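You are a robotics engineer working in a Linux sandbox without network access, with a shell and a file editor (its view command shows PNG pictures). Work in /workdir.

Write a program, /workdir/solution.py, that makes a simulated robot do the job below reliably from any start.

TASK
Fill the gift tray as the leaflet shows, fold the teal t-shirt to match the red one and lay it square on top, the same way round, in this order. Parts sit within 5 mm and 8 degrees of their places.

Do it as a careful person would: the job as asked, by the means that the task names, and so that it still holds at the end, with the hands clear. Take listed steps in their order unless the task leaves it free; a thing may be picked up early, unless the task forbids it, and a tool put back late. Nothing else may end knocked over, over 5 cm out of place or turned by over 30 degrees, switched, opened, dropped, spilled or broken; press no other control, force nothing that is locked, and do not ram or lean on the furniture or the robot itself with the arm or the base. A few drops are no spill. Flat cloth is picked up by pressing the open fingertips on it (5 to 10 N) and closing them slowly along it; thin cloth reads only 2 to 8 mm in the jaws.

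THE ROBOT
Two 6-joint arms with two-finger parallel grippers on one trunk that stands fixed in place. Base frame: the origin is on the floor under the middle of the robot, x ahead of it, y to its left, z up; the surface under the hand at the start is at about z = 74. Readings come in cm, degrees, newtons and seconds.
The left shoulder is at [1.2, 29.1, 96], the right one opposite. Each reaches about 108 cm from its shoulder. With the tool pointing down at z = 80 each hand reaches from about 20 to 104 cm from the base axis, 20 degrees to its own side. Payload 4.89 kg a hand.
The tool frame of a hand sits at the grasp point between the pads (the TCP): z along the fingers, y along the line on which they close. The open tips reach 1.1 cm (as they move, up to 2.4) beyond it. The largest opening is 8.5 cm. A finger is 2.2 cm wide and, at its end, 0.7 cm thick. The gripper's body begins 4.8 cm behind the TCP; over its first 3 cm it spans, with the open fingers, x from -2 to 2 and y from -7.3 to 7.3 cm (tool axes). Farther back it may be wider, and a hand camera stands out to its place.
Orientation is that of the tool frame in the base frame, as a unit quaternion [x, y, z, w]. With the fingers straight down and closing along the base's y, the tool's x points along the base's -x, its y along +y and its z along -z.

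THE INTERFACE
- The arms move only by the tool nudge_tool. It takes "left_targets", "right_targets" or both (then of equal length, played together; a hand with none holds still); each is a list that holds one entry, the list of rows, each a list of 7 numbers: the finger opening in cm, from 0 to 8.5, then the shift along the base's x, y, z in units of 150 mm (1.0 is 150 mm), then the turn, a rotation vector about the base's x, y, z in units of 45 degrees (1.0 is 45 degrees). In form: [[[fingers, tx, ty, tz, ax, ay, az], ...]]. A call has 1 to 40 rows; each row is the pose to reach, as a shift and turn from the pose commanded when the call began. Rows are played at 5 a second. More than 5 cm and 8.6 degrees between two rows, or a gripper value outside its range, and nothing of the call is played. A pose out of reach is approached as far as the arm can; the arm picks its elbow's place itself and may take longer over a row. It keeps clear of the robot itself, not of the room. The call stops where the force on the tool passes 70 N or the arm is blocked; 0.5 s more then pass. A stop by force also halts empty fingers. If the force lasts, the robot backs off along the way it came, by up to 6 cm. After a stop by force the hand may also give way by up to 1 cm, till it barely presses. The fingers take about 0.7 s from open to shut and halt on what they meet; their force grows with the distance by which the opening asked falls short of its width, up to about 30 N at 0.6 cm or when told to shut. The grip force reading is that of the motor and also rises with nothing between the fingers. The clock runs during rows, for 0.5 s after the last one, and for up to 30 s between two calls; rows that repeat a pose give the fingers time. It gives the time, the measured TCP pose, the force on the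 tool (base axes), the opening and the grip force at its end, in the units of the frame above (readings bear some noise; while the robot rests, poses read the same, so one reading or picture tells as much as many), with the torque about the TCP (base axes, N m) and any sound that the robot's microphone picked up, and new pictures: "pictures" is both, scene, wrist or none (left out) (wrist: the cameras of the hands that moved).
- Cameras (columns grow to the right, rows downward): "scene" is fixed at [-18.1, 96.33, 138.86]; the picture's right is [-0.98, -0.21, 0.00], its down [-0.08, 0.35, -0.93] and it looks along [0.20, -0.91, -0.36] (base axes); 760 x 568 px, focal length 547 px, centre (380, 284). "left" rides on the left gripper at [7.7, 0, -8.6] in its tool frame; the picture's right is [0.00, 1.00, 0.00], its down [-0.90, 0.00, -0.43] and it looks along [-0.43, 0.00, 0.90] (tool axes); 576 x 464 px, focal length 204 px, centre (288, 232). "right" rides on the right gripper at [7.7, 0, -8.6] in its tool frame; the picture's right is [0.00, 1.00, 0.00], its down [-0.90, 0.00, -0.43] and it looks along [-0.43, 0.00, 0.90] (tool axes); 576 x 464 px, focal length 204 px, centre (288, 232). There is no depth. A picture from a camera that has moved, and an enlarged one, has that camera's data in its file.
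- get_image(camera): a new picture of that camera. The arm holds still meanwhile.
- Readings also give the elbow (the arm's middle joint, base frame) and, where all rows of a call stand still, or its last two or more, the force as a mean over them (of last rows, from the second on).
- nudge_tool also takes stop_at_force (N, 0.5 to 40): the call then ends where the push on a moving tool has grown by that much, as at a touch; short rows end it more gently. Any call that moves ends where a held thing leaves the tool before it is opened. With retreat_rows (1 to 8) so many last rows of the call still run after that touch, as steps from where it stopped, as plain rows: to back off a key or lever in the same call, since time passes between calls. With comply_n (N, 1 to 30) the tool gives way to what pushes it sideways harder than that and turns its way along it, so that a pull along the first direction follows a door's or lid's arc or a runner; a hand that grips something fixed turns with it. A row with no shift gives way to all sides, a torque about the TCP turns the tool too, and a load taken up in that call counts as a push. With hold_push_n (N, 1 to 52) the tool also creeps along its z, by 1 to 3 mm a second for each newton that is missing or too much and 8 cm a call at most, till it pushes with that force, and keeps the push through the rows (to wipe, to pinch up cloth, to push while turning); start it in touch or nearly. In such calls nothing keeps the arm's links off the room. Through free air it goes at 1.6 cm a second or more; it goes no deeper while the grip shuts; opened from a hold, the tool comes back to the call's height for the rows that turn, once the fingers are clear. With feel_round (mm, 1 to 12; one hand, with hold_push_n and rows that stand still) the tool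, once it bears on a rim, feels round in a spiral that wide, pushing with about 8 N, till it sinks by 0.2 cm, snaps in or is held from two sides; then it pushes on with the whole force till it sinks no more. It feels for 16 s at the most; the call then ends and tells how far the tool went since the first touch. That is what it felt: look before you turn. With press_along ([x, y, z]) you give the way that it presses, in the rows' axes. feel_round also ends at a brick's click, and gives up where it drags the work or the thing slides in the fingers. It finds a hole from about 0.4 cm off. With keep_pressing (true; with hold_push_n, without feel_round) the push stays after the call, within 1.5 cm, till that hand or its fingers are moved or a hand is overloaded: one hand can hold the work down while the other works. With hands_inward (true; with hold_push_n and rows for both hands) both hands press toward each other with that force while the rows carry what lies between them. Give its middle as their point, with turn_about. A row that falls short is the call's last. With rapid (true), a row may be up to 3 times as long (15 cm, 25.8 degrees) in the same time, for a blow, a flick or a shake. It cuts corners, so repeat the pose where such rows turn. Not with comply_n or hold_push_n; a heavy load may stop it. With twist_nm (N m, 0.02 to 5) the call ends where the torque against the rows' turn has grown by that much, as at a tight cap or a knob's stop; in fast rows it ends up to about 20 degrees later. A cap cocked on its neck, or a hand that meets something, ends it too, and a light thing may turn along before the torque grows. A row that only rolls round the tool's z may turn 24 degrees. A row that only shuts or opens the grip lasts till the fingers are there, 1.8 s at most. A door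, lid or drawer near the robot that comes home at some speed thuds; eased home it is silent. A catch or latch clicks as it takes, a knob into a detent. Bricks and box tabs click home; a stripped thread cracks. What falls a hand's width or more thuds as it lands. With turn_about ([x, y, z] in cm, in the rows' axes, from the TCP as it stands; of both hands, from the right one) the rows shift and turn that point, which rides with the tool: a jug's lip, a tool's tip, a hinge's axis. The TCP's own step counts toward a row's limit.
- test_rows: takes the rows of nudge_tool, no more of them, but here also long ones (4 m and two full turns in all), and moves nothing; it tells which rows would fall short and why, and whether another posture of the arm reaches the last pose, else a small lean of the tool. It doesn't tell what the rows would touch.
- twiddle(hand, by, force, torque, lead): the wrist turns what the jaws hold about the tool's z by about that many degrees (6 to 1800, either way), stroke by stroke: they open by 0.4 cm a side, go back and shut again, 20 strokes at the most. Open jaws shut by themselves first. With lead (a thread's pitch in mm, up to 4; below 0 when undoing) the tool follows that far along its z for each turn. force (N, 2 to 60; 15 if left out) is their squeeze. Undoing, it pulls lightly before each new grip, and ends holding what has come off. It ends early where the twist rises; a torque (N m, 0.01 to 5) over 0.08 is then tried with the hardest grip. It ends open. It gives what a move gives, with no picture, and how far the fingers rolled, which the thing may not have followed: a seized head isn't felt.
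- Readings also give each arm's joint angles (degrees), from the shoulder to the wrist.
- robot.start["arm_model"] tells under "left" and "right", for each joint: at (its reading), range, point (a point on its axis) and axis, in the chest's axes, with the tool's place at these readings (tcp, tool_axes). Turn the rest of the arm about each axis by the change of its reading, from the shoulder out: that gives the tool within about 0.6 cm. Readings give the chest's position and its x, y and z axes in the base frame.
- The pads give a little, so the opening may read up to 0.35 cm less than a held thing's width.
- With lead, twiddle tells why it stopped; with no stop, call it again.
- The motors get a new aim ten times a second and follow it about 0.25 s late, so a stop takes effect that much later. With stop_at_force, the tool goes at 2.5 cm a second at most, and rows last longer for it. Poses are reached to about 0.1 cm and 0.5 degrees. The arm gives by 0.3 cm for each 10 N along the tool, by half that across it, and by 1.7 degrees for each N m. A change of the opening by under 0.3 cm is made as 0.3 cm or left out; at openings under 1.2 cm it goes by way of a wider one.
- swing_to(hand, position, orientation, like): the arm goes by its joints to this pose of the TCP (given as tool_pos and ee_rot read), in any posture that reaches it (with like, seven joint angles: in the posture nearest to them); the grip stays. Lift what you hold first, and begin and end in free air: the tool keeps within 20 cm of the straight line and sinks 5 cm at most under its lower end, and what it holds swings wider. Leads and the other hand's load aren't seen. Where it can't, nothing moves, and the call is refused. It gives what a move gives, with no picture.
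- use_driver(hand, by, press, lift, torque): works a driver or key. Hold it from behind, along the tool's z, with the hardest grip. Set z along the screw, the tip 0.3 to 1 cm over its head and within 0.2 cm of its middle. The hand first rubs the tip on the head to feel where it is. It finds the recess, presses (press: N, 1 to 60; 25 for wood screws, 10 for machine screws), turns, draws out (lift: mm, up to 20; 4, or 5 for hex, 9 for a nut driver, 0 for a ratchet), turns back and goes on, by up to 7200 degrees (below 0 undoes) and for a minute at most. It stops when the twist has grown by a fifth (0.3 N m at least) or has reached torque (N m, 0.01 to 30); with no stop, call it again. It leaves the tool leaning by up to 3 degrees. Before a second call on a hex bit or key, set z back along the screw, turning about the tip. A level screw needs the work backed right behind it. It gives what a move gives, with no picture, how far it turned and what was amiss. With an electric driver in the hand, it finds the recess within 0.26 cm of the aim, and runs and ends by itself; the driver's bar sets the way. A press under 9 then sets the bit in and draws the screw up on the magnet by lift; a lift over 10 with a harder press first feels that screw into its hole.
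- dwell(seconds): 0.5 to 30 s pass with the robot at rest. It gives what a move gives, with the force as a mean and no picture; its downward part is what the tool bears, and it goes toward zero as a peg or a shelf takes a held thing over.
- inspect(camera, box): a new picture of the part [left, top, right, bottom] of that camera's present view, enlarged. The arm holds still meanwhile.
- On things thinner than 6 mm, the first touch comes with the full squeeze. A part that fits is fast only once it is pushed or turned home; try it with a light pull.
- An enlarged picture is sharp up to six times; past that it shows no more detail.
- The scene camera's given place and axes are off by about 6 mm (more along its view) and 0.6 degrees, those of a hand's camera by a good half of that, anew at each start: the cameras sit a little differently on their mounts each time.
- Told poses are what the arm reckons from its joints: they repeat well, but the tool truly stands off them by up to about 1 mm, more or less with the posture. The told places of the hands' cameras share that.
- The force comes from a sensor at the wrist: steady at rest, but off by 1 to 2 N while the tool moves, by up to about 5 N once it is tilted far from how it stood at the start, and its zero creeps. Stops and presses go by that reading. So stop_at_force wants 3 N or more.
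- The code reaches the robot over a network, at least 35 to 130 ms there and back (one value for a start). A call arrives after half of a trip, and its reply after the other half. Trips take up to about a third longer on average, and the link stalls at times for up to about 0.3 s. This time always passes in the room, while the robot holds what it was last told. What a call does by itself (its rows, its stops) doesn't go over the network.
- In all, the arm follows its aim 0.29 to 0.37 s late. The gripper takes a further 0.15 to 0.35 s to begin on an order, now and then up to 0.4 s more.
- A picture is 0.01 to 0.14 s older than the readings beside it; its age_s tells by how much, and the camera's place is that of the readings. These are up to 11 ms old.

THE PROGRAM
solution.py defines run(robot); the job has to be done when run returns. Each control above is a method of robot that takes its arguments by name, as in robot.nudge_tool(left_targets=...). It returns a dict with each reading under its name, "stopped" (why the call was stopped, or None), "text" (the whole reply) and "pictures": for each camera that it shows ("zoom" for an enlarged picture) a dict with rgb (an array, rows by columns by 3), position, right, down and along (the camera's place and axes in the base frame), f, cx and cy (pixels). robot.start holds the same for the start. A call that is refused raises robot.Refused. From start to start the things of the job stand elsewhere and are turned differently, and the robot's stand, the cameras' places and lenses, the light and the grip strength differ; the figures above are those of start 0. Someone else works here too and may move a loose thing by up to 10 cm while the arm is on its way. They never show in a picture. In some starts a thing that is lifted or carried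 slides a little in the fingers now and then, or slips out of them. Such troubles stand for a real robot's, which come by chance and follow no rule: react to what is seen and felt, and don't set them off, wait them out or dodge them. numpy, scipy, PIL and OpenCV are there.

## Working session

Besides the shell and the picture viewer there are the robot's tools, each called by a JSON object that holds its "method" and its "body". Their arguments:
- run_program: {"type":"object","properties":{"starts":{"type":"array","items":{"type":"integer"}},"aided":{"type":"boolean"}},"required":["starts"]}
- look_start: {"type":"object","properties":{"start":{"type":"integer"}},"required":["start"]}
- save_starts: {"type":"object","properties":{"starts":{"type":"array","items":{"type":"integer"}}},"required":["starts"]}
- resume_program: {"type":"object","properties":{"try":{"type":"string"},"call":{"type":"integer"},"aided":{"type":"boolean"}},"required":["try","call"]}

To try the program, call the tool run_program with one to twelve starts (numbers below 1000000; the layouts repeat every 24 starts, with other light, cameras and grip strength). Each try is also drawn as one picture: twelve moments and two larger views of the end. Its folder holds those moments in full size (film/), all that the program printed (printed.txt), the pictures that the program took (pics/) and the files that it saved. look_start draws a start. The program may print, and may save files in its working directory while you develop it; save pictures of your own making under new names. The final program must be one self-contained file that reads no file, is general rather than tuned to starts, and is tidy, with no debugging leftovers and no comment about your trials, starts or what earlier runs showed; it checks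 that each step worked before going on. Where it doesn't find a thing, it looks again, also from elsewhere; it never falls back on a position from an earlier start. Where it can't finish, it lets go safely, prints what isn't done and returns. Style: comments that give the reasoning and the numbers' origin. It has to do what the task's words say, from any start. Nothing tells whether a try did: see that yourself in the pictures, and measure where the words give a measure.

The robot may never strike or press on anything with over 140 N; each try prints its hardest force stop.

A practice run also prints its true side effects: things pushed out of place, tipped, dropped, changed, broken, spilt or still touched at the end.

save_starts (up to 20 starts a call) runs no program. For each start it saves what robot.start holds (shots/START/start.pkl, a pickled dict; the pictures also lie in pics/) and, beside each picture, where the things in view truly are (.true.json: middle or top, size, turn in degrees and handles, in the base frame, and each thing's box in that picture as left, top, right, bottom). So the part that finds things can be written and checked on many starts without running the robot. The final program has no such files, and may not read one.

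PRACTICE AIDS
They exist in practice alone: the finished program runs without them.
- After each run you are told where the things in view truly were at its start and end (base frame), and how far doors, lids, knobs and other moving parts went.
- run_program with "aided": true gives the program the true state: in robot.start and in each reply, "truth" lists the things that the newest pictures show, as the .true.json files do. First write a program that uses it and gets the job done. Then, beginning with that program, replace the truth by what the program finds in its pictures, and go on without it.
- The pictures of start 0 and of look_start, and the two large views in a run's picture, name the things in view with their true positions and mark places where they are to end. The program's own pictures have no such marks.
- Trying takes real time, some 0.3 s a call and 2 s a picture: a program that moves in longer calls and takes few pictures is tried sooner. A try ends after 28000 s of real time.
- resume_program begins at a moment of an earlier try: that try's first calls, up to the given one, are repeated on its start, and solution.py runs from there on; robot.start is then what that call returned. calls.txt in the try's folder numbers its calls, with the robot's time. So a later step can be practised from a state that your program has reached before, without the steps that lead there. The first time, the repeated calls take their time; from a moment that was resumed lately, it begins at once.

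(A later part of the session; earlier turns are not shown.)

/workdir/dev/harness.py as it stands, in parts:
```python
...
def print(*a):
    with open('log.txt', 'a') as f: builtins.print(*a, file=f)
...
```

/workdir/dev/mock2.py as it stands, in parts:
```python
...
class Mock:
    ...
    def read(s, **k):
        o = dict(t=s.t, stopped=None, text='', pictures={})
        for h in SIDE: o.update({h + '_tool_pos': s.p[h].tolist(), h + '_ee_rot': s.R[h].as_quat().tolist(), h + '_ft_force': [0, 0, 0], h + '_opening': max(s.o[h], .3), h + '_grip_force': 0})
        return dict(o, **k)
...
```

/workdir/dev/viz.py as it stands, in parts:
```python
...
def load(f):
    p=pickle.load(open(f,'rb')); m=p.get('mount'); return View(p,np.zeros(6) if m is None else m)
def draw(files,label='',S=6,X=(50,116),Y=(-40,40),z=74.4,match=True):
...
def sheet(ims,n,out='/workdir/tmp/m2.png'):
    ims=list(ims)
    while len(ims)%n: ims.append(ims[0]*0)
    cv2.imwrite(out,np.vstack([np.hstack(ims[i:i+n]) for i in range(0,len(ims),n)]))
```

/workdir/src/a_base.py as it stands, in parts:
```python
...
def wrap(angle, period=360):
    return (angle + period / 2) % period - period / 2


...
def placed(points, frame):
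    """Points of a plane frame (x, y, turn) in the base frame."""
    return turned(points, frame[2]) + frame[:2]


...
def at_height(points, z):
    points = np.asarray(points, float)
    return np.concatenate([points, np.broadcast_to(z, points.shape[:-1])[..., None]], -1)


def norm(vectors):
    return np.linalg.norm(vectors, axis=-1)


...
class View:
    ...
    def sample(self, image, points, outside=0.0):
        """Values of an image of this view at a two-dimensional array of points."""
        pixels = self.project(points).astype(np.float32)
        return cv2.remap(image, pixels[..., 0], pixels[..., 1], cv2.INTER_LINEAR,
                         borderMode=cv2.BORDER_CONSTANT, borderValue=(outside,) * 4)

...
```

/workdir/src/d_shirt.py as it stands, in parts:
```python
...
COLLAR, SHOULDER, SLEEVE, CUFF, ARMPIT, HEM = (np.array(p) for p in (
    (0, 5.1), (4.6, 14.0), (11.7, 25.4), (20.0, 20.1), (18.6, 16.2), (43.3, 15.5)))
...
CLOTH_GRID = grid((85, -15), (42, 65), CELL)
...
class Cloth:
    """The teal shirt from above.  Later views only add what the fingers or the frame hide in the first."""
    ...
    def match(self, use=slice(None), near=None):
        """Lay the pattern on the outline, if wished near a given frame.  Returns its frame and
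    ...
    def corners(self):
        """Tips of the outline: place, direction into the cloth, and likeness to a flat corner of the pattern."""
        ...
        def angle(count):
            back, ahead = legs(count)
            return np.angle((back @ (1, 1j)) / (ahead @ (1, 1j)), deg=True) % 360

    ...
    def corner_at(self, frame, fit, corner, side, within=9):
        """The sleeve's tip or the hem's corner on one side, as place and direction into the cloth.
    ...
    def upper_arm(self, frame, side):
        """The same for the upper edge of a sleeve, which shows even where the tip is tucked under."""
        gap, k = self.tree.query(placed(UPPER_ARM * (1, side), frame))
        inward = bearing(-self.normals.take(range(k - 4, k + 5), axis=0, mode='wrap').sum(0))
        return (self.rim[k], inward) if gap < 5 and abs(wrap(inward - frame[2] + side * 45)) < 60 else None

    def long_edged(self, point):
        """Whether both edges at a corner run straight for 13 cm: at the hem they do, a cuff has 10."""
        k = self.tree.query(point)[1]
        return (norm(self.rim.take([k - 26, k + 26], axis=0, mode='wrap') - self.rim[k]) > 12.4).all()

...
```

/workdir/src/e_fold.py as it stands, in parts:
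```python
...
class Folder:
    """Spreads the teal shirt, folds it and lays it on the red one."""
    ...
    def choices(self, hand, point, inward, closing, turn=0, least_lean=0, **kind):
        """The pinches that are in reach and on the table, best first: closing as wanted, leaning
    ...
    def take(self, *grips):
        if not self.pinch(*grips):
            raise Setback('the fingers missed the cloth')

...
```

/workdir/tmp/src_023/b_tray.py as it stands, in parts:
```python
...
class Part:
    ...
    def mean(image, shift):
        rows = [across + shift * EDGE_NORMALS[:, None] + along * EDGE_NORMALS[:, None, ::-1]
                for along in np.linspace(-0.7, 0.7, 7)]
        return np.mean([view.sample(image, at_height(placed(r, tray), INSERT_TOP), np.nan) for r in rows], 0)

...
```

View /workdir/tmp/m2.png

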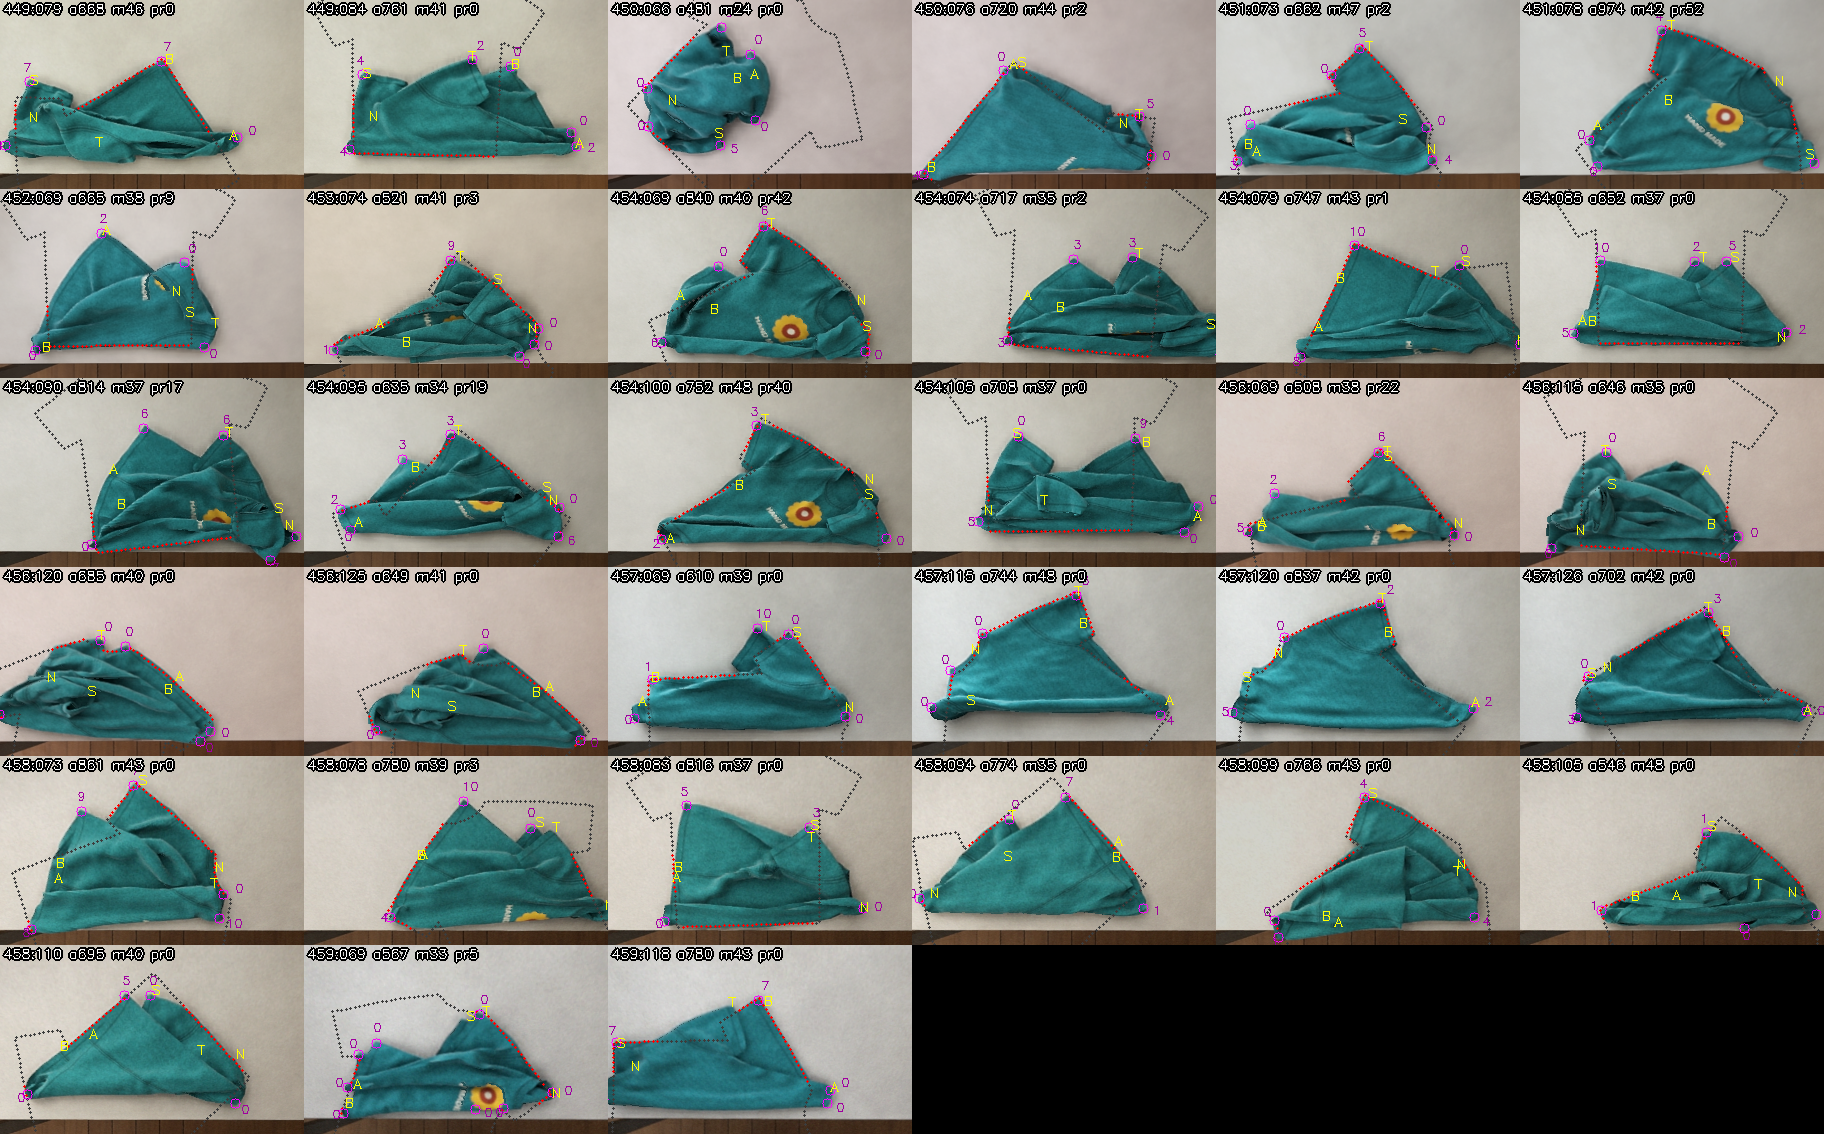

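```bash
cd /workdir; cat > dev/corn.py <<'E'
import re,os
exec(open('/workdir/dev/viz.py').read())
data=[]
for D in sorted(glob.glob('/workdir/runs/02[234]_start*/')):
    fs=[]; e=None; last=0; lp=None
    for l in open(D+'log.txt'):
        if l.startswith('FILLED'): e=float(re.search(r'\] ([\d.]+) \[',l)[1])
        if '_scan_r' in l: fs.append(D+l.split()[-1]+'.pkl')
        if 'pinch<lowest' in l and ' o0' in l: last={'l':1,'r':-1}[re.search(r'\| (.) \[',l)[1]]
        if l.startswith('gap') or l.startswith('the '): last=0
        if l.startswith('SIDE'):
            V=[load(f) for f in fs[-2:]]; t=[t for t in V[0].picture['truth'] if t['name']=='teal t-shirt']
            c=Cloth(V)
            if c.area<450 or not t or (not last and '[(' in l): continue
            fr,fit=c.match(); del c.nearest
            data.append(dict(name=D[-12:-1]+':'+fs[-2].split('/')[-1][:3],files=fs[-2:],edge=e,P=np.array(t[0]['own_corners']+[t[0]['neck']]),m=int(l.split()[1]),last=last,ok='[(' in l,rim=c.rim,normals=c.normals,fr=fr,fit=fit,corners=c.corners(),long=[c.long_edged(p) for p,_,_ in c.corners()],mid=c.points.mean(0),area=c.area,pr=CLOTH_GRID[c.print]))
pickle.dump(data,open('/workdir/tmp/corn.pkl','wb')); print(len(data))
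E
python3 dev/corn.py; cat > dev/corn3.py <<'E'
exec(open('/workdir/dev/viz.py').read())
data=[d for d in pickle.load(open('/workdir/tmp/corn.pkl','rb')) if not d['ok']]
R=[]
for d in data:
    rows=[]
    for (p,inw,like),lg in zip(d['corners'],d['long']):
        dist=norm(d['P'][:,:2]-p); y=min(dist[2:4])<3.5
        k=np.argmin(norm(d['rim']-p)); st=lambda n:norm(d['rim'].take([k-n,k+n],axis=0,mode='wrap')-d['rim'][k])
        pr=-norm(d['pr'].mean(0)-p)/20+1 if len(d['pr'])>60 else 0
        rows.append([y,min(p[0]-d['rim'][:,0].min(),20)/20,like,lg,d['last']*(p[1]-d['mid'][1])/20,d['last']*(inw-180 if inw>0 else inw+180)/45*(abs(inw)>120),norm(p-d['mid'])/20,pr,y and max(dist[2:4])>5])
    R.append(np.array(rows,float))
def score(w,sel): return np.mean([r[np.argmax(r[:,1:8]@w),0] for r,d in zip(R,data) if sel(d)])
for name,sel in (('tangle',lambda d:d['m']<=52),('recog',lambda d:d['m']>52)):
    print(name,sum(map(sel,data)),'any sleeve',np.mean([r[:,0].any() for r,d in zip(R,data) if sel(d)]))
    for w in ([0,1,0,0,0,.5,0],[1,0,0,0,0,0,0],[1,.3,0,0,0,0,0],[1,.3,-.5,0,0,0,0],[1,.2,0,.3,0,0,0],[2,.2,-.5,.5,0,0,0],[2,0,-.5,.5,0,0,0],[2,.3,-.5,.5,0,0,1],[2,.3,-.3,.5,0,0,0],[2,.5,-.5,.3,0,0,0]): print(w,round(score(np.array(w),sel),2))
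from scipy.optimize import minimize
RR=[r for r,d in zip(R,data) if r[:,0].any() and d['m']<=52]
f=lambda w:-sum(np.log((np.exp(r[:,1:8]@w)*r[:,0]).sum()/np.exp(r[:,1:8]@w).sum()) for r in RR)+.2*w@w
w=minimize(f,np.zeros(7)).x; print('far like long side inw dist print',w,score(w,lambda d:d['m']<=52))
E
python3 dev/corn3.py
```

```text
145
tangle 71 any sleeve 0.9295774647887324
[0, 1, 0, 0, 0, 0.5, 0] 0.35
[1, 0, 0, 0, 0, 0, 0] 0.59
[1, 0.3, 0, 0, 0, 0, 0] 0.58
[1, 0.3, -0.5, 0, 0, 0, 0] 0.65
[1, 0.2, 0, 0.3, 0, 0, 0] 0.58
[2, 0.2, -0.5, 0.5, 0, 0, 0] 0.63
[2, 0, -0.5, 0.5, 0, 0, 0] 0.61
[2, 0.3, -0.5, 0.5, 0, 0, 1] 0.62
[2, 0.3, -0.3, 0.5, 0, 0, 0] 0.61
[2, 0.5, -0.5, 0.3, 0, 0, 0] 0.65
recog 34 any sleeve 1.0
[0, 1, 0, 0, 0, 0.5, 0] 0.56
[1, 0, 0, 0, 0, 0, 0] 0.35
[1, 0.3, 0, 0, 0, 0, 0] 0.79
[1, 0.3, -0.5, 0, 0, 0, 0] 0.82
[1, 0.2, 0, 0.3, 0, 0, 0] 0.5
[2, 0.2, -0.5, 0.5, 0, 0, 0] 0.47
[2, 0, -0.5, 0.5, 0, 0, 0] 0.35
[2, 0.3, -0.5, 0.5, 0, 0, 1] 0.47
[2, 0.3, -0.3, 0.5, 0, 0, 0] 0.53
[2, 0.5, -0.5, 0.3, 0, 0, 0] 0.59
far like long side inw dist print [ 3.5  1.  -1.4  0.2 -0.1  0.6  0.1] 0.676056338028169
```

```bash
cd /workdir; cat > dev/corn4.py <<'E'
exec(open('/workdir/dev/viz.py').read())
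data=[d for d in pickle.load(open('/workdir/tmp/corn.pkl','rb')) if not d['ok'] and d['m']<=52]
A=[];B=[]
for d in data[::2]:
    v=load(d['files'][0])
    for (p,inw,like),lg in zip(d['corners'],d['long']):
        if p[0]-d['rim'][:,0].min()<14: continue
        y=min(norm(d['P'][2:4,:2]-p))<3.5
        G=np.stack(np.meshgrid(np.arange(-2,13,1/10),np.arange(-10,10,1/10),indexing='ij'),-1)
        im=v.sample(v.rgb,at_height(placed(G,np.array([*p,inw])),74.4))[...,::-1].astype(float); im=np.clip(im*150/np.median(im[60:100,80:120,1]),0,255).astype(np.uint8)
        cv2.putText(im,('S' if y else 'h')+(' long' if lg else '')+' %.1f'%like,(3,14),0,.45,(0,0,255),1); (A if y else B).append(im)
print(len(A),len(B)); sheet(A[:27]+B[:27],9)
E
python3 dev/corn4.py
```

```text
33 37
```

View /workdir/tmp/m2.png

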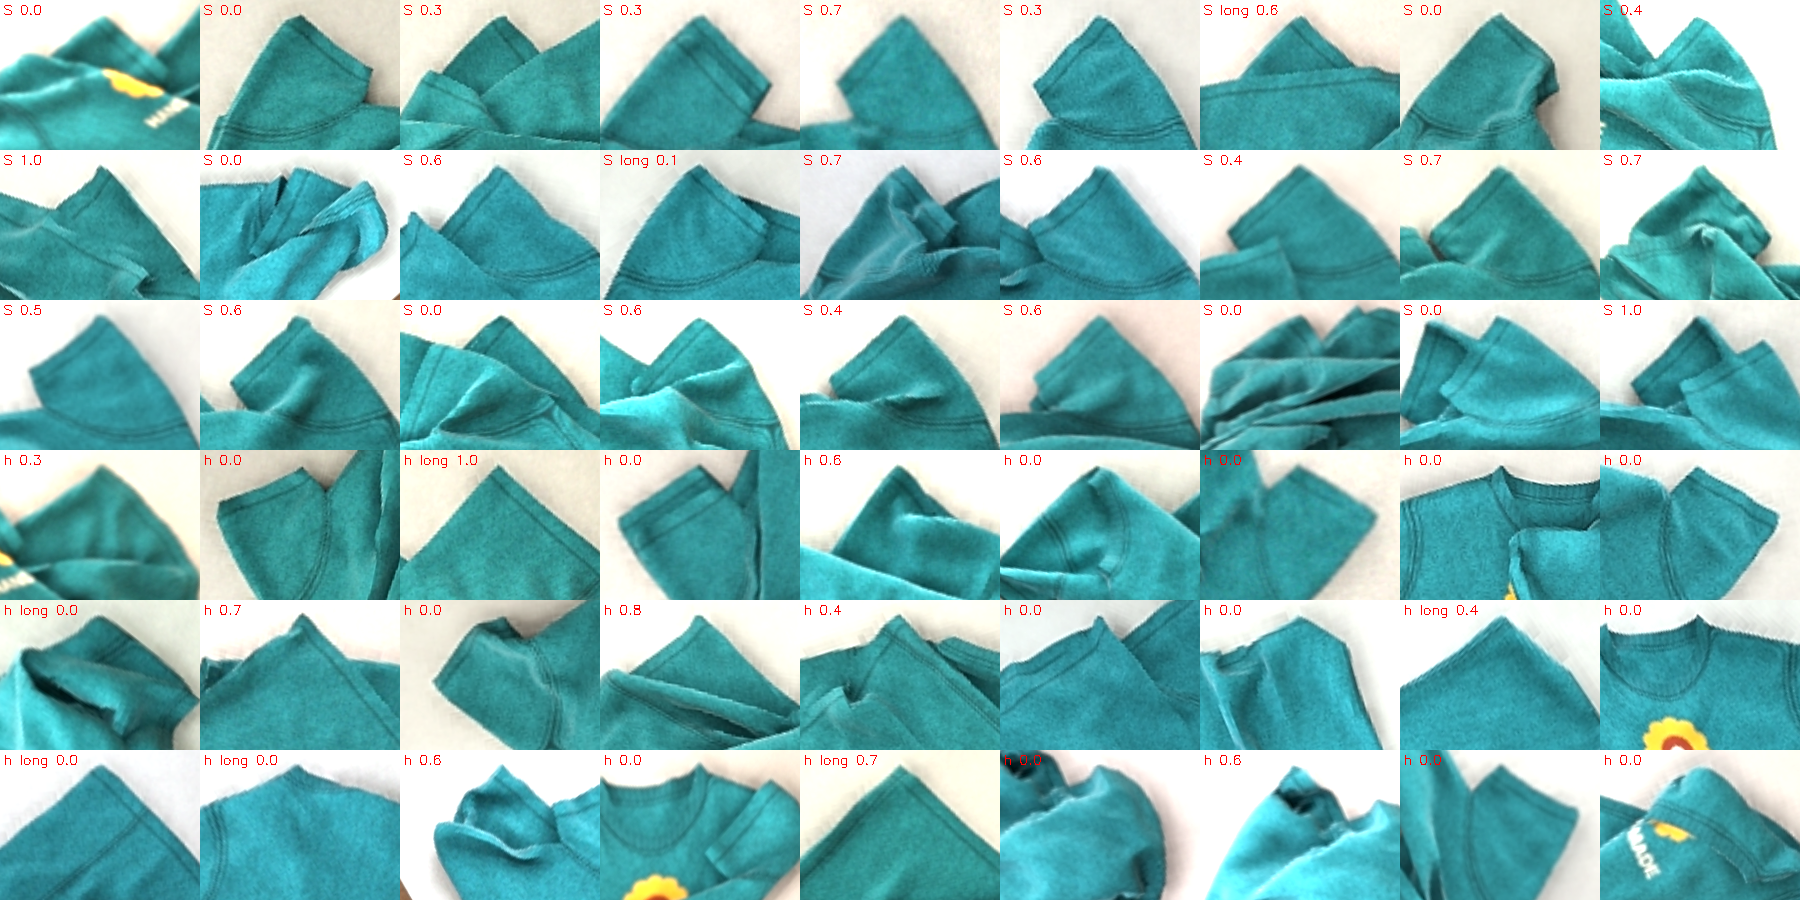

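```bash
cd /workdir; cat > dev/corn5.py <<'E'
exec(open('/workdir/dev/viz.py').read())
from scipy.optimize import minimize
data=[d for d in pickle.load(open('/workdir/tmp/corn.pkl','rb')) if not d['ok']]
R=[]; names='far like long ang80 shortchord longchord50 farthest angnear'.split()
for d in data:
    rows=[]; rim=d['rim']
    for (p,inw,like),lg in zip(d['corners'],d['long']):
        dist=norm(d['P'][:,:2]-p); y=min(dist[2:4])<3.5
        k=np.argmin(norm(rim-p)); leg=lambda n:rim.take([k-n,k+n],axis=0,mode='wrap')-rim[k]
        ang=lambda n:np.angle((leg(n)[0]@(1,1j))/(leg(n)[1]@(1,1j)),deg=True)%360
        rows.append([y,min(p[0]-rim[:,0].min(),20)/20,like,lg,min(abs(ang(10)-82),40)/20,norm(leg(30)).min()/15,norm(leg(52)).max()>25.3,(p[0]-rim[:,0].max())/10 if p[0]-rim[:,0].max()>-10 else -1,min(abs(ang(4)-90),40)/20])
    R.append(np.array(rows,float))
T=[r for r,d in zip(R,data) if d['m']<=52]; O=[r for r,d in zip(R,data) if d['m']>52]
def score(w,RR): return np.mean([r[np.argmax(r[:,1:]@w),0] for r in RR])
for use in ([0,1,2],[0,3],[0,3,4],[0,2,3],[0,3,5],[0,3,4,5],[0,3,4,5,6],[0,1,2,3,4,5,6,7]):
    def full(w): o=np.zeros(len(names)); o[use]=w; return o
    f=lambda w:-sum(np.log((np.exp(r[:,1:]@full(w))*r[:,0]).sum()/np.exp(r[:,1:]@full(w)).sum()) for r in T if r[:,0].any())+.1*w@w
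    s=minimize(f,np.zeros(len(use))); print({names[u]:round(x,1) for u,x in zip(use,s.x)},'%.1f'%s.fun,round(score(full(s.x),T),2),round(score(full(s.x),O),2))
E
python3 dev/corn5.py; cat > dev/side.py <<'E'
exec(open('/workdir/dev/viz.py').read()); exec(open('/workdir/src/c_fill.py').read()); exec(open('/workdir/src/e_fold.py').read())
data=[d for d in pickle.load(open('/workdir/tmp/corn.pkl','rb')) if not d['ok'] and d['m']>52 and d['name'][:3]!='022']
class F: pass
ims=[]
for d in data:
    c=Cloth([load(f) for f in d['files']]); frame,fit=d['fr'],d['fit']; fo=Folder.__new__(Folder); fo.edge=d['edge']; turn=wrap(90-frame[2]); o=''
    for side in (1,-1):
        h={'right':c.upper_arm(frame,side),'left':c.corner_at(frame,fit,HEM,side)}
        o+=' '+''.join('-' if not v else 'y' if fo.choices(k,*v,frame[2]+90,turn) else 'r' for k,v in h.items())
    ims.append(draw(d['files'],d['name'][-6:]+o+' t%.0f'%turn,S=4.6,X=(d['edge']-3,d['edge']+38),Y=(-36,36)))
sheet(ims,5)
E
python3 dev/side.py
```

```text
{'far': np.float64(3.4), 'like': np.float64(1.2), 'long': np.float64(-1.6)} 48.7 0.65 0.82
{'far': np.float64(3.7), 'ang80': np.float64(-0.8)} 50.4 0.66 0.79
{'far': np.float64(3.8), 'ang80': np.float64(-0.9), 'shortchord': np.float64(-2.8)} 48.9 0.68 0.79
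{'far': np.float64(4.0), 'long': np.float64(-1.7), 'ang80': np.float64(-1.1)} 45.0 0.73 0.82
{'far': np.float64(3.6), 'ang80': np.float64(-1.0), 'longchord50': np.float64(-0.9)} 48.5 0.68 0.82
{'far': np.float64(3.7), 'ang80': np.float64(-1.1), 'shortchord': np.float64(-2.6), 'longchord50': np.float64(-0.9)} 47.3 0.68 0.79
{'far': np.float64(2.4), 'ang80': np.float64(-0.8), 'shortchord': np.float64(-3.3), 'longchord50': np.float64(-1.0), 'farthest': np.float64(1.2)} 46.1 0.69 0.82
{'far': np.float64(2.4), 'like': np.float64(-0.4), 'long': np.float64(-1.6), 'ang80': np.float64(-0.9), 'shortchord': np.float64(-2.1), 'longchord50': np.float64(-0.8), 'farthest': np.float64(1.6), 'angnear': np.float64(-0.1)} 41.8 0.79 0.82
```

View /workdir/tmp/m2.png

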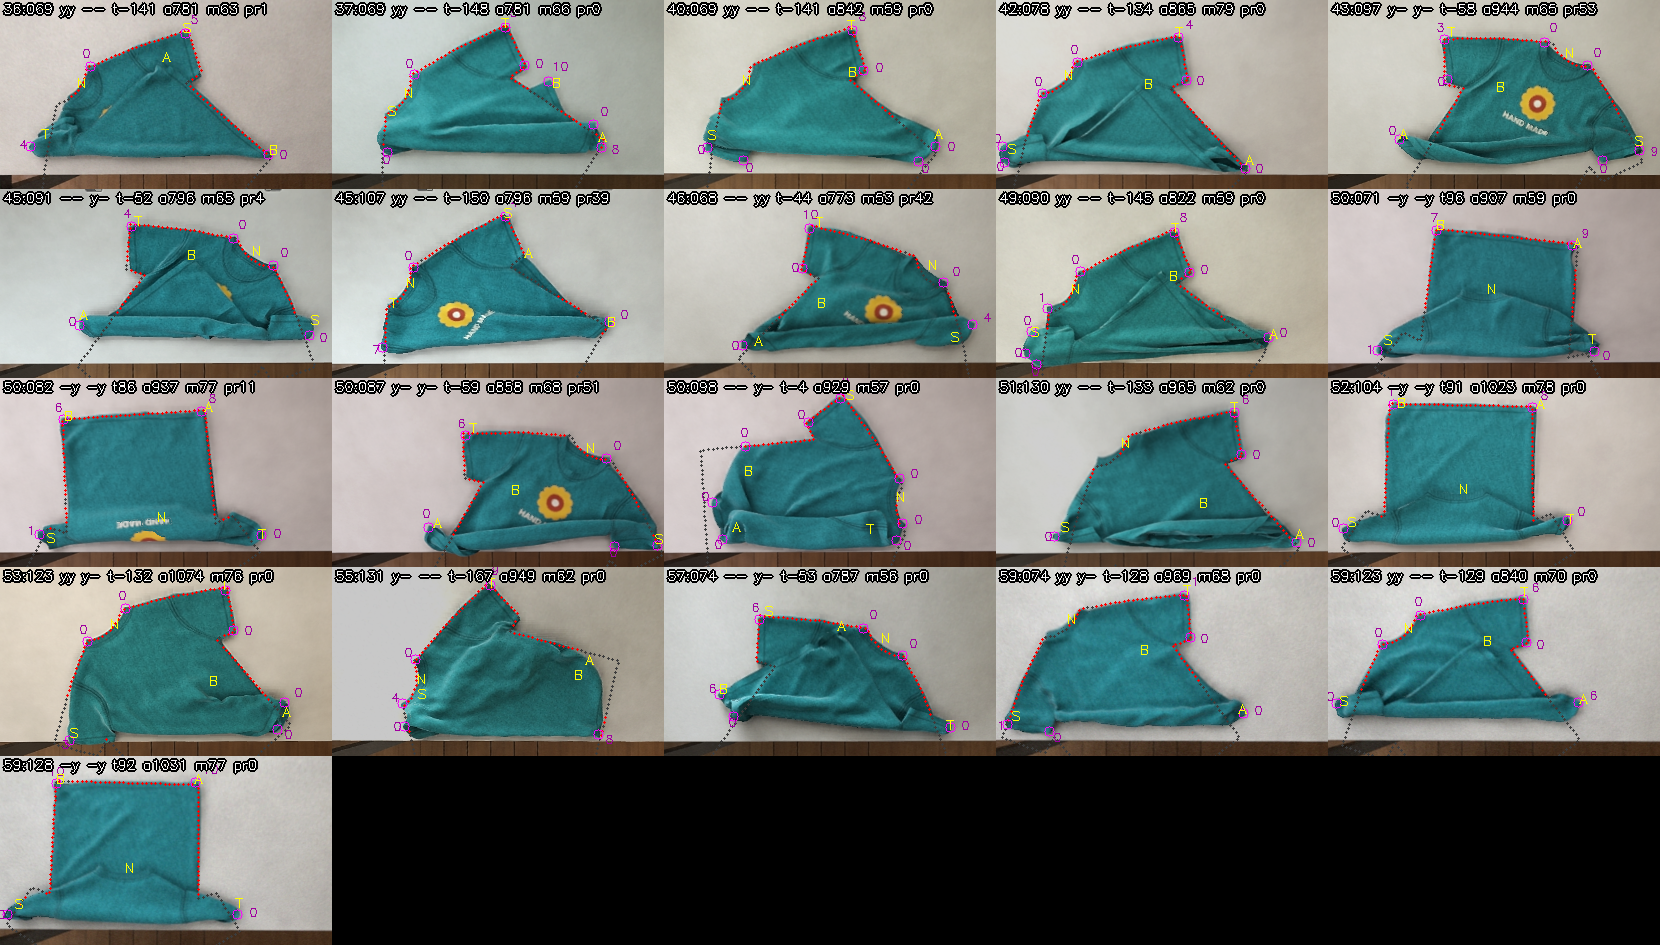

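```bash
cd /workdir; wc -l src/*.py; cat src/a_base.py
```

```text
  296 src/a_base.py
  220 src/b_tray.py
  250 src/c_fill.py
  180 src/d_shirt.py
  574 src/e_fold.py
 1520 total
"""Fill the gift tray, then fold the teal t-shirt and lay it on the red one.

Lengths are in cm, angles in degrees, places in the base frame.  Everything is
found with the two hand cameras, since the fixed camera is often blocked.
"""
from contextlib import suppress

import cv2
import numpy as np
from scipy import ndimage
from scipy.optimize import least_squares
from scipy.spatial import cKDTree
from scipy.spatial.transform import Rotation

TABLE = 74.0                                   # given height of the table top
SIDE = {'left': 1, 'right': -1}                # sign of y on each hand's side
OTHER = {'left': 'right', 'right': 'left'}
ARM_FOOT = {'left': (6.0, 42.0), 'right': (6.0, -42.0)}   # first joint's axis, from the arm model
UPRIGHT_REACH = 90.0     # the arm model gives 92.6 from that axis with the fingers straight down
OPEN = 8.5
CAMERA_ARM = 7.7         # the camera stands this far behind the fingers of an upright hand


class GiveUp(Exception):
    """A step cannot be finished; the text says why."""


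class Setback(Exception):
    """A move with the cloth went wrong; the work goes on from whatever lies there."""


def unit(angle):
    return np.array([np.cos(np.radians(angle)), np.sin(np.radians(angle))])


def bearing(vector):
    return float(np.degrees(np.arctan2(vector[1], vector[0])))


def wrap(angle, period=360):
    return (angle + period / 2) % period - period / 2


def turned(points, angle):
    c, s = unit(angle)
    return np.asarray(points, float) @ np.array([[c, s], [-s, c]])


def placed(points, frame):
    """Points of a plane frame (x, y, turn) in the base frame."""
    return turned(points, frame[2]) + frame[:2]


def local(points, frame):
    return turned(np.asarray(points, float) - frame[:2], -frame[2])


def at_height(points, z):
    points = np.asarray(points, float)
    return np.concatenate([points, np.broadcast_to(z, points.shape[:-1])[..., None]], -1)


def norm(vectors):
    return np.linalg.norm(vectors, axis=-1)


# ------------------------------------------------------------------ moving

def tip_length(opening):
    """How far the fingertips reach past the TCP: they swing on a linkage (felt on the table)."""
    return float(np.interp(opening, [0, 2, 4, 6, OPEN], [2.45, 2.48, 2.31, 1.93, 1.16]))


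def pose(xyz, yaw, opening, lean=(0, 0)):
    """A hand's pose.  At yaw 0 the jaws close along y and the camera is on the robot's side;
    lean is the direction and angle by which the fingers point away from straight down."""
    return np.array([*xyz, yaw, *lean, opening], float)


def leaning(lean):
    return Rotation.from_rotvec([lean[1], -lean[0], 0], degrees=True)


def rotation(p):
    return leaning(p[4:6]) * Rotation.from_euler('z', p[3], degrees=True) * Rotation.from_quat([0, 1, 0, 0])


def changed(p, up=0.0, opening=None):
    return pose(p[:3] + (0, 0, up), p[3], p[6] if opening is None else opening, p[4:6])


def radius(hand, xy):
    return float(norm(np.subtract(xy[:2], ARM_FOOT[hand])))


def outward(hand, xy):
    return bearing(np.subtract(xy[:2], ARM_FOOT[hand]))


def tip_pose(tip, yaw, opening, lean=(0, 0)):
    """The pose that puts the middle of the fingertips at a point."""
    p = pose(tip, yaw, opening, lean)
    p[:3] -= rotation(p).apply([0, 0, tip_length(opening)])
    return p


def tip_of(p):
    return p[:3] + rotation(p).apply([0, 0, tip_length(p[6])])


def spare_reach(hand, p):
    """How much of the arm's length is left over at a pose; the link lengths are the arm model's."""
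    along = rotation(p).apply([0, 0, 1])
    wrist = p[:3] - 24.2 * along - (*ARM_FOOT[hand], 96)
    out = np.sqrt(max(wrist[:2] @ wrist[:2] - 13.3 ** 2, 1))      # the wrist lies beside the arm's plane
    ahead = unit(bearing(wrist) + SIDE[hand] * bearing((out, 13.3)))
    return 81.7 - norm((out, wrist[2]) - 10 * unit(bearing((along[:2] @ ahead, along[2])) + 90))


def reaching(hand, tip, yaw, opening=0.0, least=0, lean=(0, 0)):
    """Fingertips at a point, with the hand leaning farther outward only as the reach calls for."""
    poses = (tip_pose(tip, yaw, opening, lean + more * unit(outward(hand, tip)))
             for more in range(least, int(86 - norm(lean)), 2))
    return max(poses, key=lambda p: min(spare_reach(hand, p), 0.8))


def drawn_in(hand, p):
    """A pose on the way, moved towards the arm's foot if it is a little too far."""
    return pose(p[:3] - at_height(unit(outward(hand, p)), 0) * 1.2 * max(0.3 - spare_reach(hand, p), 0), p[3], p[6], p[4:6])


class Rig:
    """The robot, driven in absolute poses."""
    MAX_ROWS, MAX_TURN = 40, 8.3               # the interface allows 40 rows of 8.6 degrees

    def __init__(self, robot):
        self.robot, self.now = robot, robot.start
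        self.aim = {h: pose((0, 0, 0), 0, OPEN) for h in SIDE}
        self.mount = {h: np.zeros(6) for h in SIDE}      # error of each camera's told place
        for hand in SIDE:
            self.sync(hand)

    def force(self, hand):
        return np.array(self.now[hand + '_ft_force'], float)

    def opening(self, hand):
        return self.now[hand + '_opening']

    def calibrated(self, hand):
        return self.mount[hand].any()

    def sync(self, hand):
        """Take the measured pose as the commanded one."""
        turn = Rotation.from_quat(self.now[hand + '_ee_rot'])
        along = turn.apply([0, 0, 1])
        lean = unit(bearing(along)) * np.degrees(np.arccos(np.clip(-along[2], -1, 1)))
        yaw = bearing((leaning(lean).inv() * turn).apply([-1, 0, 0]))
        old = self.aim[hand]
        self.aim[hand] = pose(self.now[hand + '_tool_pos'], old[3] + wrap(yaw - old[3]), old[6], lean)

    def targets(self, rows):
        """{hand: [pose, ...]} as the interface wants it: shifts and turns from the present aim."""
        def row(start, p):
            turn = (rotation(p) * rotation(start).inv()).as_rotvec(degrees=True)
            return [float(np.clip(p[6], 0, OPEN)), *((p[:3] - start[:3]) / 15).tolist(), *(turn / 45).tolist()]

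        return {hand + '_targets': [[row(self.aim[hand], p) for p in poses]] for hand, poses in rows.items()}

    def can(self, rows):
        """Whether these poses are in reach with the arms clear of each other."""
        return not any('fall short' in key for key in self.robot.test_rows(**self.targets(rows)))

    def play(self, rows, **options):
        """Play {hand: [pose, ...]}, one pose a row.  False if the motion was cut short."""
        for first in range(0, max(map(len, rows.values())), self.MAX_ROWS):
            chunk = {hand: poses[first:first + self.MAX_ROWS] for hand, poses in rows.items()}
            try:
                self.now = self.robot.nudge_tool(**self.targets(chunk), **options)
            except self.robot.Refused:         # nothing of the call was played
                return False
            short = self.now['stopped'] or any('out of reach' in key for key in self.now)
            for hand, poses in rows.items():
                before, self.aim[hand] = self.aim[hand], poses[:first + self.MAX_ROWS][-1].copy()
                if short:
                    self.aim[hand][3] = (before[3] + self.aim[hand][3]) / 2
                    self.sync(hand)
            if short:
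                return False
        return True

    def move(self, goals, step=4.5, hold=0, **options):
        """Go through {hand: pose or [pose, ...]}; both hands pass their n-th poses together."""
        goals = {h: np.atleast_2d(g) for h, g in goals.items()}
        most = self.MAX_TURN * (3 if options.get('rapid') else 1)
        rows = {h: [self.aim[h]] for h in goals}
        for k in range(max(map(len, goals.values()))):
            ends = {h: g[min(k, len(g) - 1)] for h, g in goals.items()}
            spans = [ends[h] - rows[h][-1] for h in goals]
            count = int(np.ceil(max(max(norm(d[:3]) / step, self.sweep(d) / most, 1) for d in spans)))
            for hand in goals:
                leg = np.linspace(rows[hand][-1], ends[hand], count + 1)[1:]
                leg[:, 6] = ends[hand][6]
                rows[hand] += [drawn_in(hand, p) for p in leg[:-1]] + [leg[-1]]
        return self.play({h: r[1:] + [r[-1]] * hold for h, r in rows.items()}, **options)

    @staticmethod
    def sweep(span):
        """Upper bound of the turn that a change of yaw and lean makes."""
        return abs(span[3]) + norm(span[4:6])

    def look(self, hand, box=None):
        if norm(self.force(hand)) < 4:         # free and at rest, so the reading is the true aim
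            self.sync(hand)
        if box is None:
            return View(self.robot.get_image(camera=hand)['pictures'][hand], self.mount[hand])
        return View(self.robot.inspect(camera=hand, box=box)['pictures']['zoom'], self.mount[hand])

    def zoom(self, hand, view, points):
        """An enlarged picture of the part of a view that holds these points."""
        pixels = view.project(points)
        size = np.array(view.rgb.shape[1::-1])
        half = np.minimum((np.ptp(pixels, axis=0) / size).max(), 1) * size / 2
        middle = np.clip((pixels.min(0) + pixels.max(0)) / 2, half, size - half)
        return self.look(hand, [int(v) for v in (*(middle - half), *(middle + half))])


# ------------------------------------------------------------------ seeing

class View:
    """A picture with its camera, corrected by the camera's mounting error."""

    def __init__(self, picture, mount):
        self.picture, self.rgb = picture, picture['rgb']
        told = np.column_stack([picture[k] for k in ('right', 'down', 'along')])
        self.place = np.asarray(picture['position']) + told @ mount[:3]
        self.axes = told @ Rotation.from_rotvec(mount[3:], degrees=True).as_matrix()
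        self.focal, self.centre = picture['f'], np.array([picture['cx'], picture['cy']]) - 0.5

    def project(self, points):
        seen = (np.asarray(points, float) - self.place) @ self.axes
        return self.centre + self.focal * seen[..., :2] / np.maximum(seen[..., 2:], 0.1)

    def ground(self, pixels, z):
        """Where the rays of these pixels meet the height z."""
        rays = at_height((np.asarray(pixels, float) - self.centre) / self.focal, 1.0) @ self.axes.T
        length = (z - self.place[2]) / np.minimum(rays[..., 2], -0.05)
        return self.place[:2] + rays[..., :2] * length[..., None]

    def sample(self, image, points, outside=0.0):
        """Values of an image of this view at a two-dimensional array of points."""
        pixels = self.project(points).astype(np.float32)
        return cv2.remap(image, pixels[..., 0], pixels[..., 1], cv2.INTER_LINEAR,
                         borderMode=cv2.BORDER_CONSTANT, borderValue=(outside,) * 4)

    def colours(self):
        """Hue angle, strength and red brightness of each pixel, relative to the grey table.

        Logarithms of channel ratios do not change with shade, and a colour cast only shifts them.
        """
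        logs = np.log(cv2.GaussianBlur(self.rgb, (3, 3), 0.6).astype(np.float32) + 4)
        red, blue = logs[..., 0] - logs[..., 1], logs[..., 2] - logs[..., 1]
        grey = np.hypot(red - 0.05, blue + 0.08) < 0.3
        if grey.any():
            grey &= logs[..., 1] >= np.median(logs[..., 1][grey])
            red, blue = red - np.median(red[grey]), blue - np.median(blue[grey])
            logs = logs - np.median(logs[..., 1][grey])
        return np.degrees(np.arctan2(blue, red)), np.hypot(red, blue), logs[..., 0]

    def mask(self, colour, slack=1.0):
        hue, spread, least = COLOURS[colour]
        angle, strength, _ = self.colours()
        return ((abs(wrap(angle - hue)) < spread * slack) & (strength > least / slack)).astype(np.uint8)


# Hue, its spread and least strength, as View.colours measures them on the things themselves.
# Card and floor have a hue of -53 and a strength under 0.48, which the limits leave out.
# From close by the strap's leather has a bluish sheen, which takes its hue up to -15.
COLOURS = {'yellow': (-76, 15, 0.62), 'purple': (50, 28, 0.3), 'green': (-124, 20, 0.4),
           'rust': (-33, 14, 0.44), 'leather': (-29, 18, 0.42),
           'red': (-3, 14, 0.55), 'teal': (178, 30, 0.45)}


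def grid(centre, half, cell):
    """Points of a top view; its rows run along x and its columns along y."""
    xs, ys = (np.arange(-h, h + cell / 2, cell) + c for c, h in zip(centre, np.broadcast_to(half, 2)))
    return np.stack(np.meshgrid(xs, ys, indexing='ij'), -1)


def blobs(mask):
    """The connected patches of a mask, largest first."""
    count, labels, stats, _ = cv2.connectedComponentsWithStats(mask.astype(np.uint8))
    return [labels == k for k in 1 + np.argsort(-stats[1:count, cv2.CC_STAT_AREA])[:12]]


def ring(centre, size, z):
    return at_height(np.array([unit(a) for a in range(0, 360, 30)]) * size + centre[:2], z)
```

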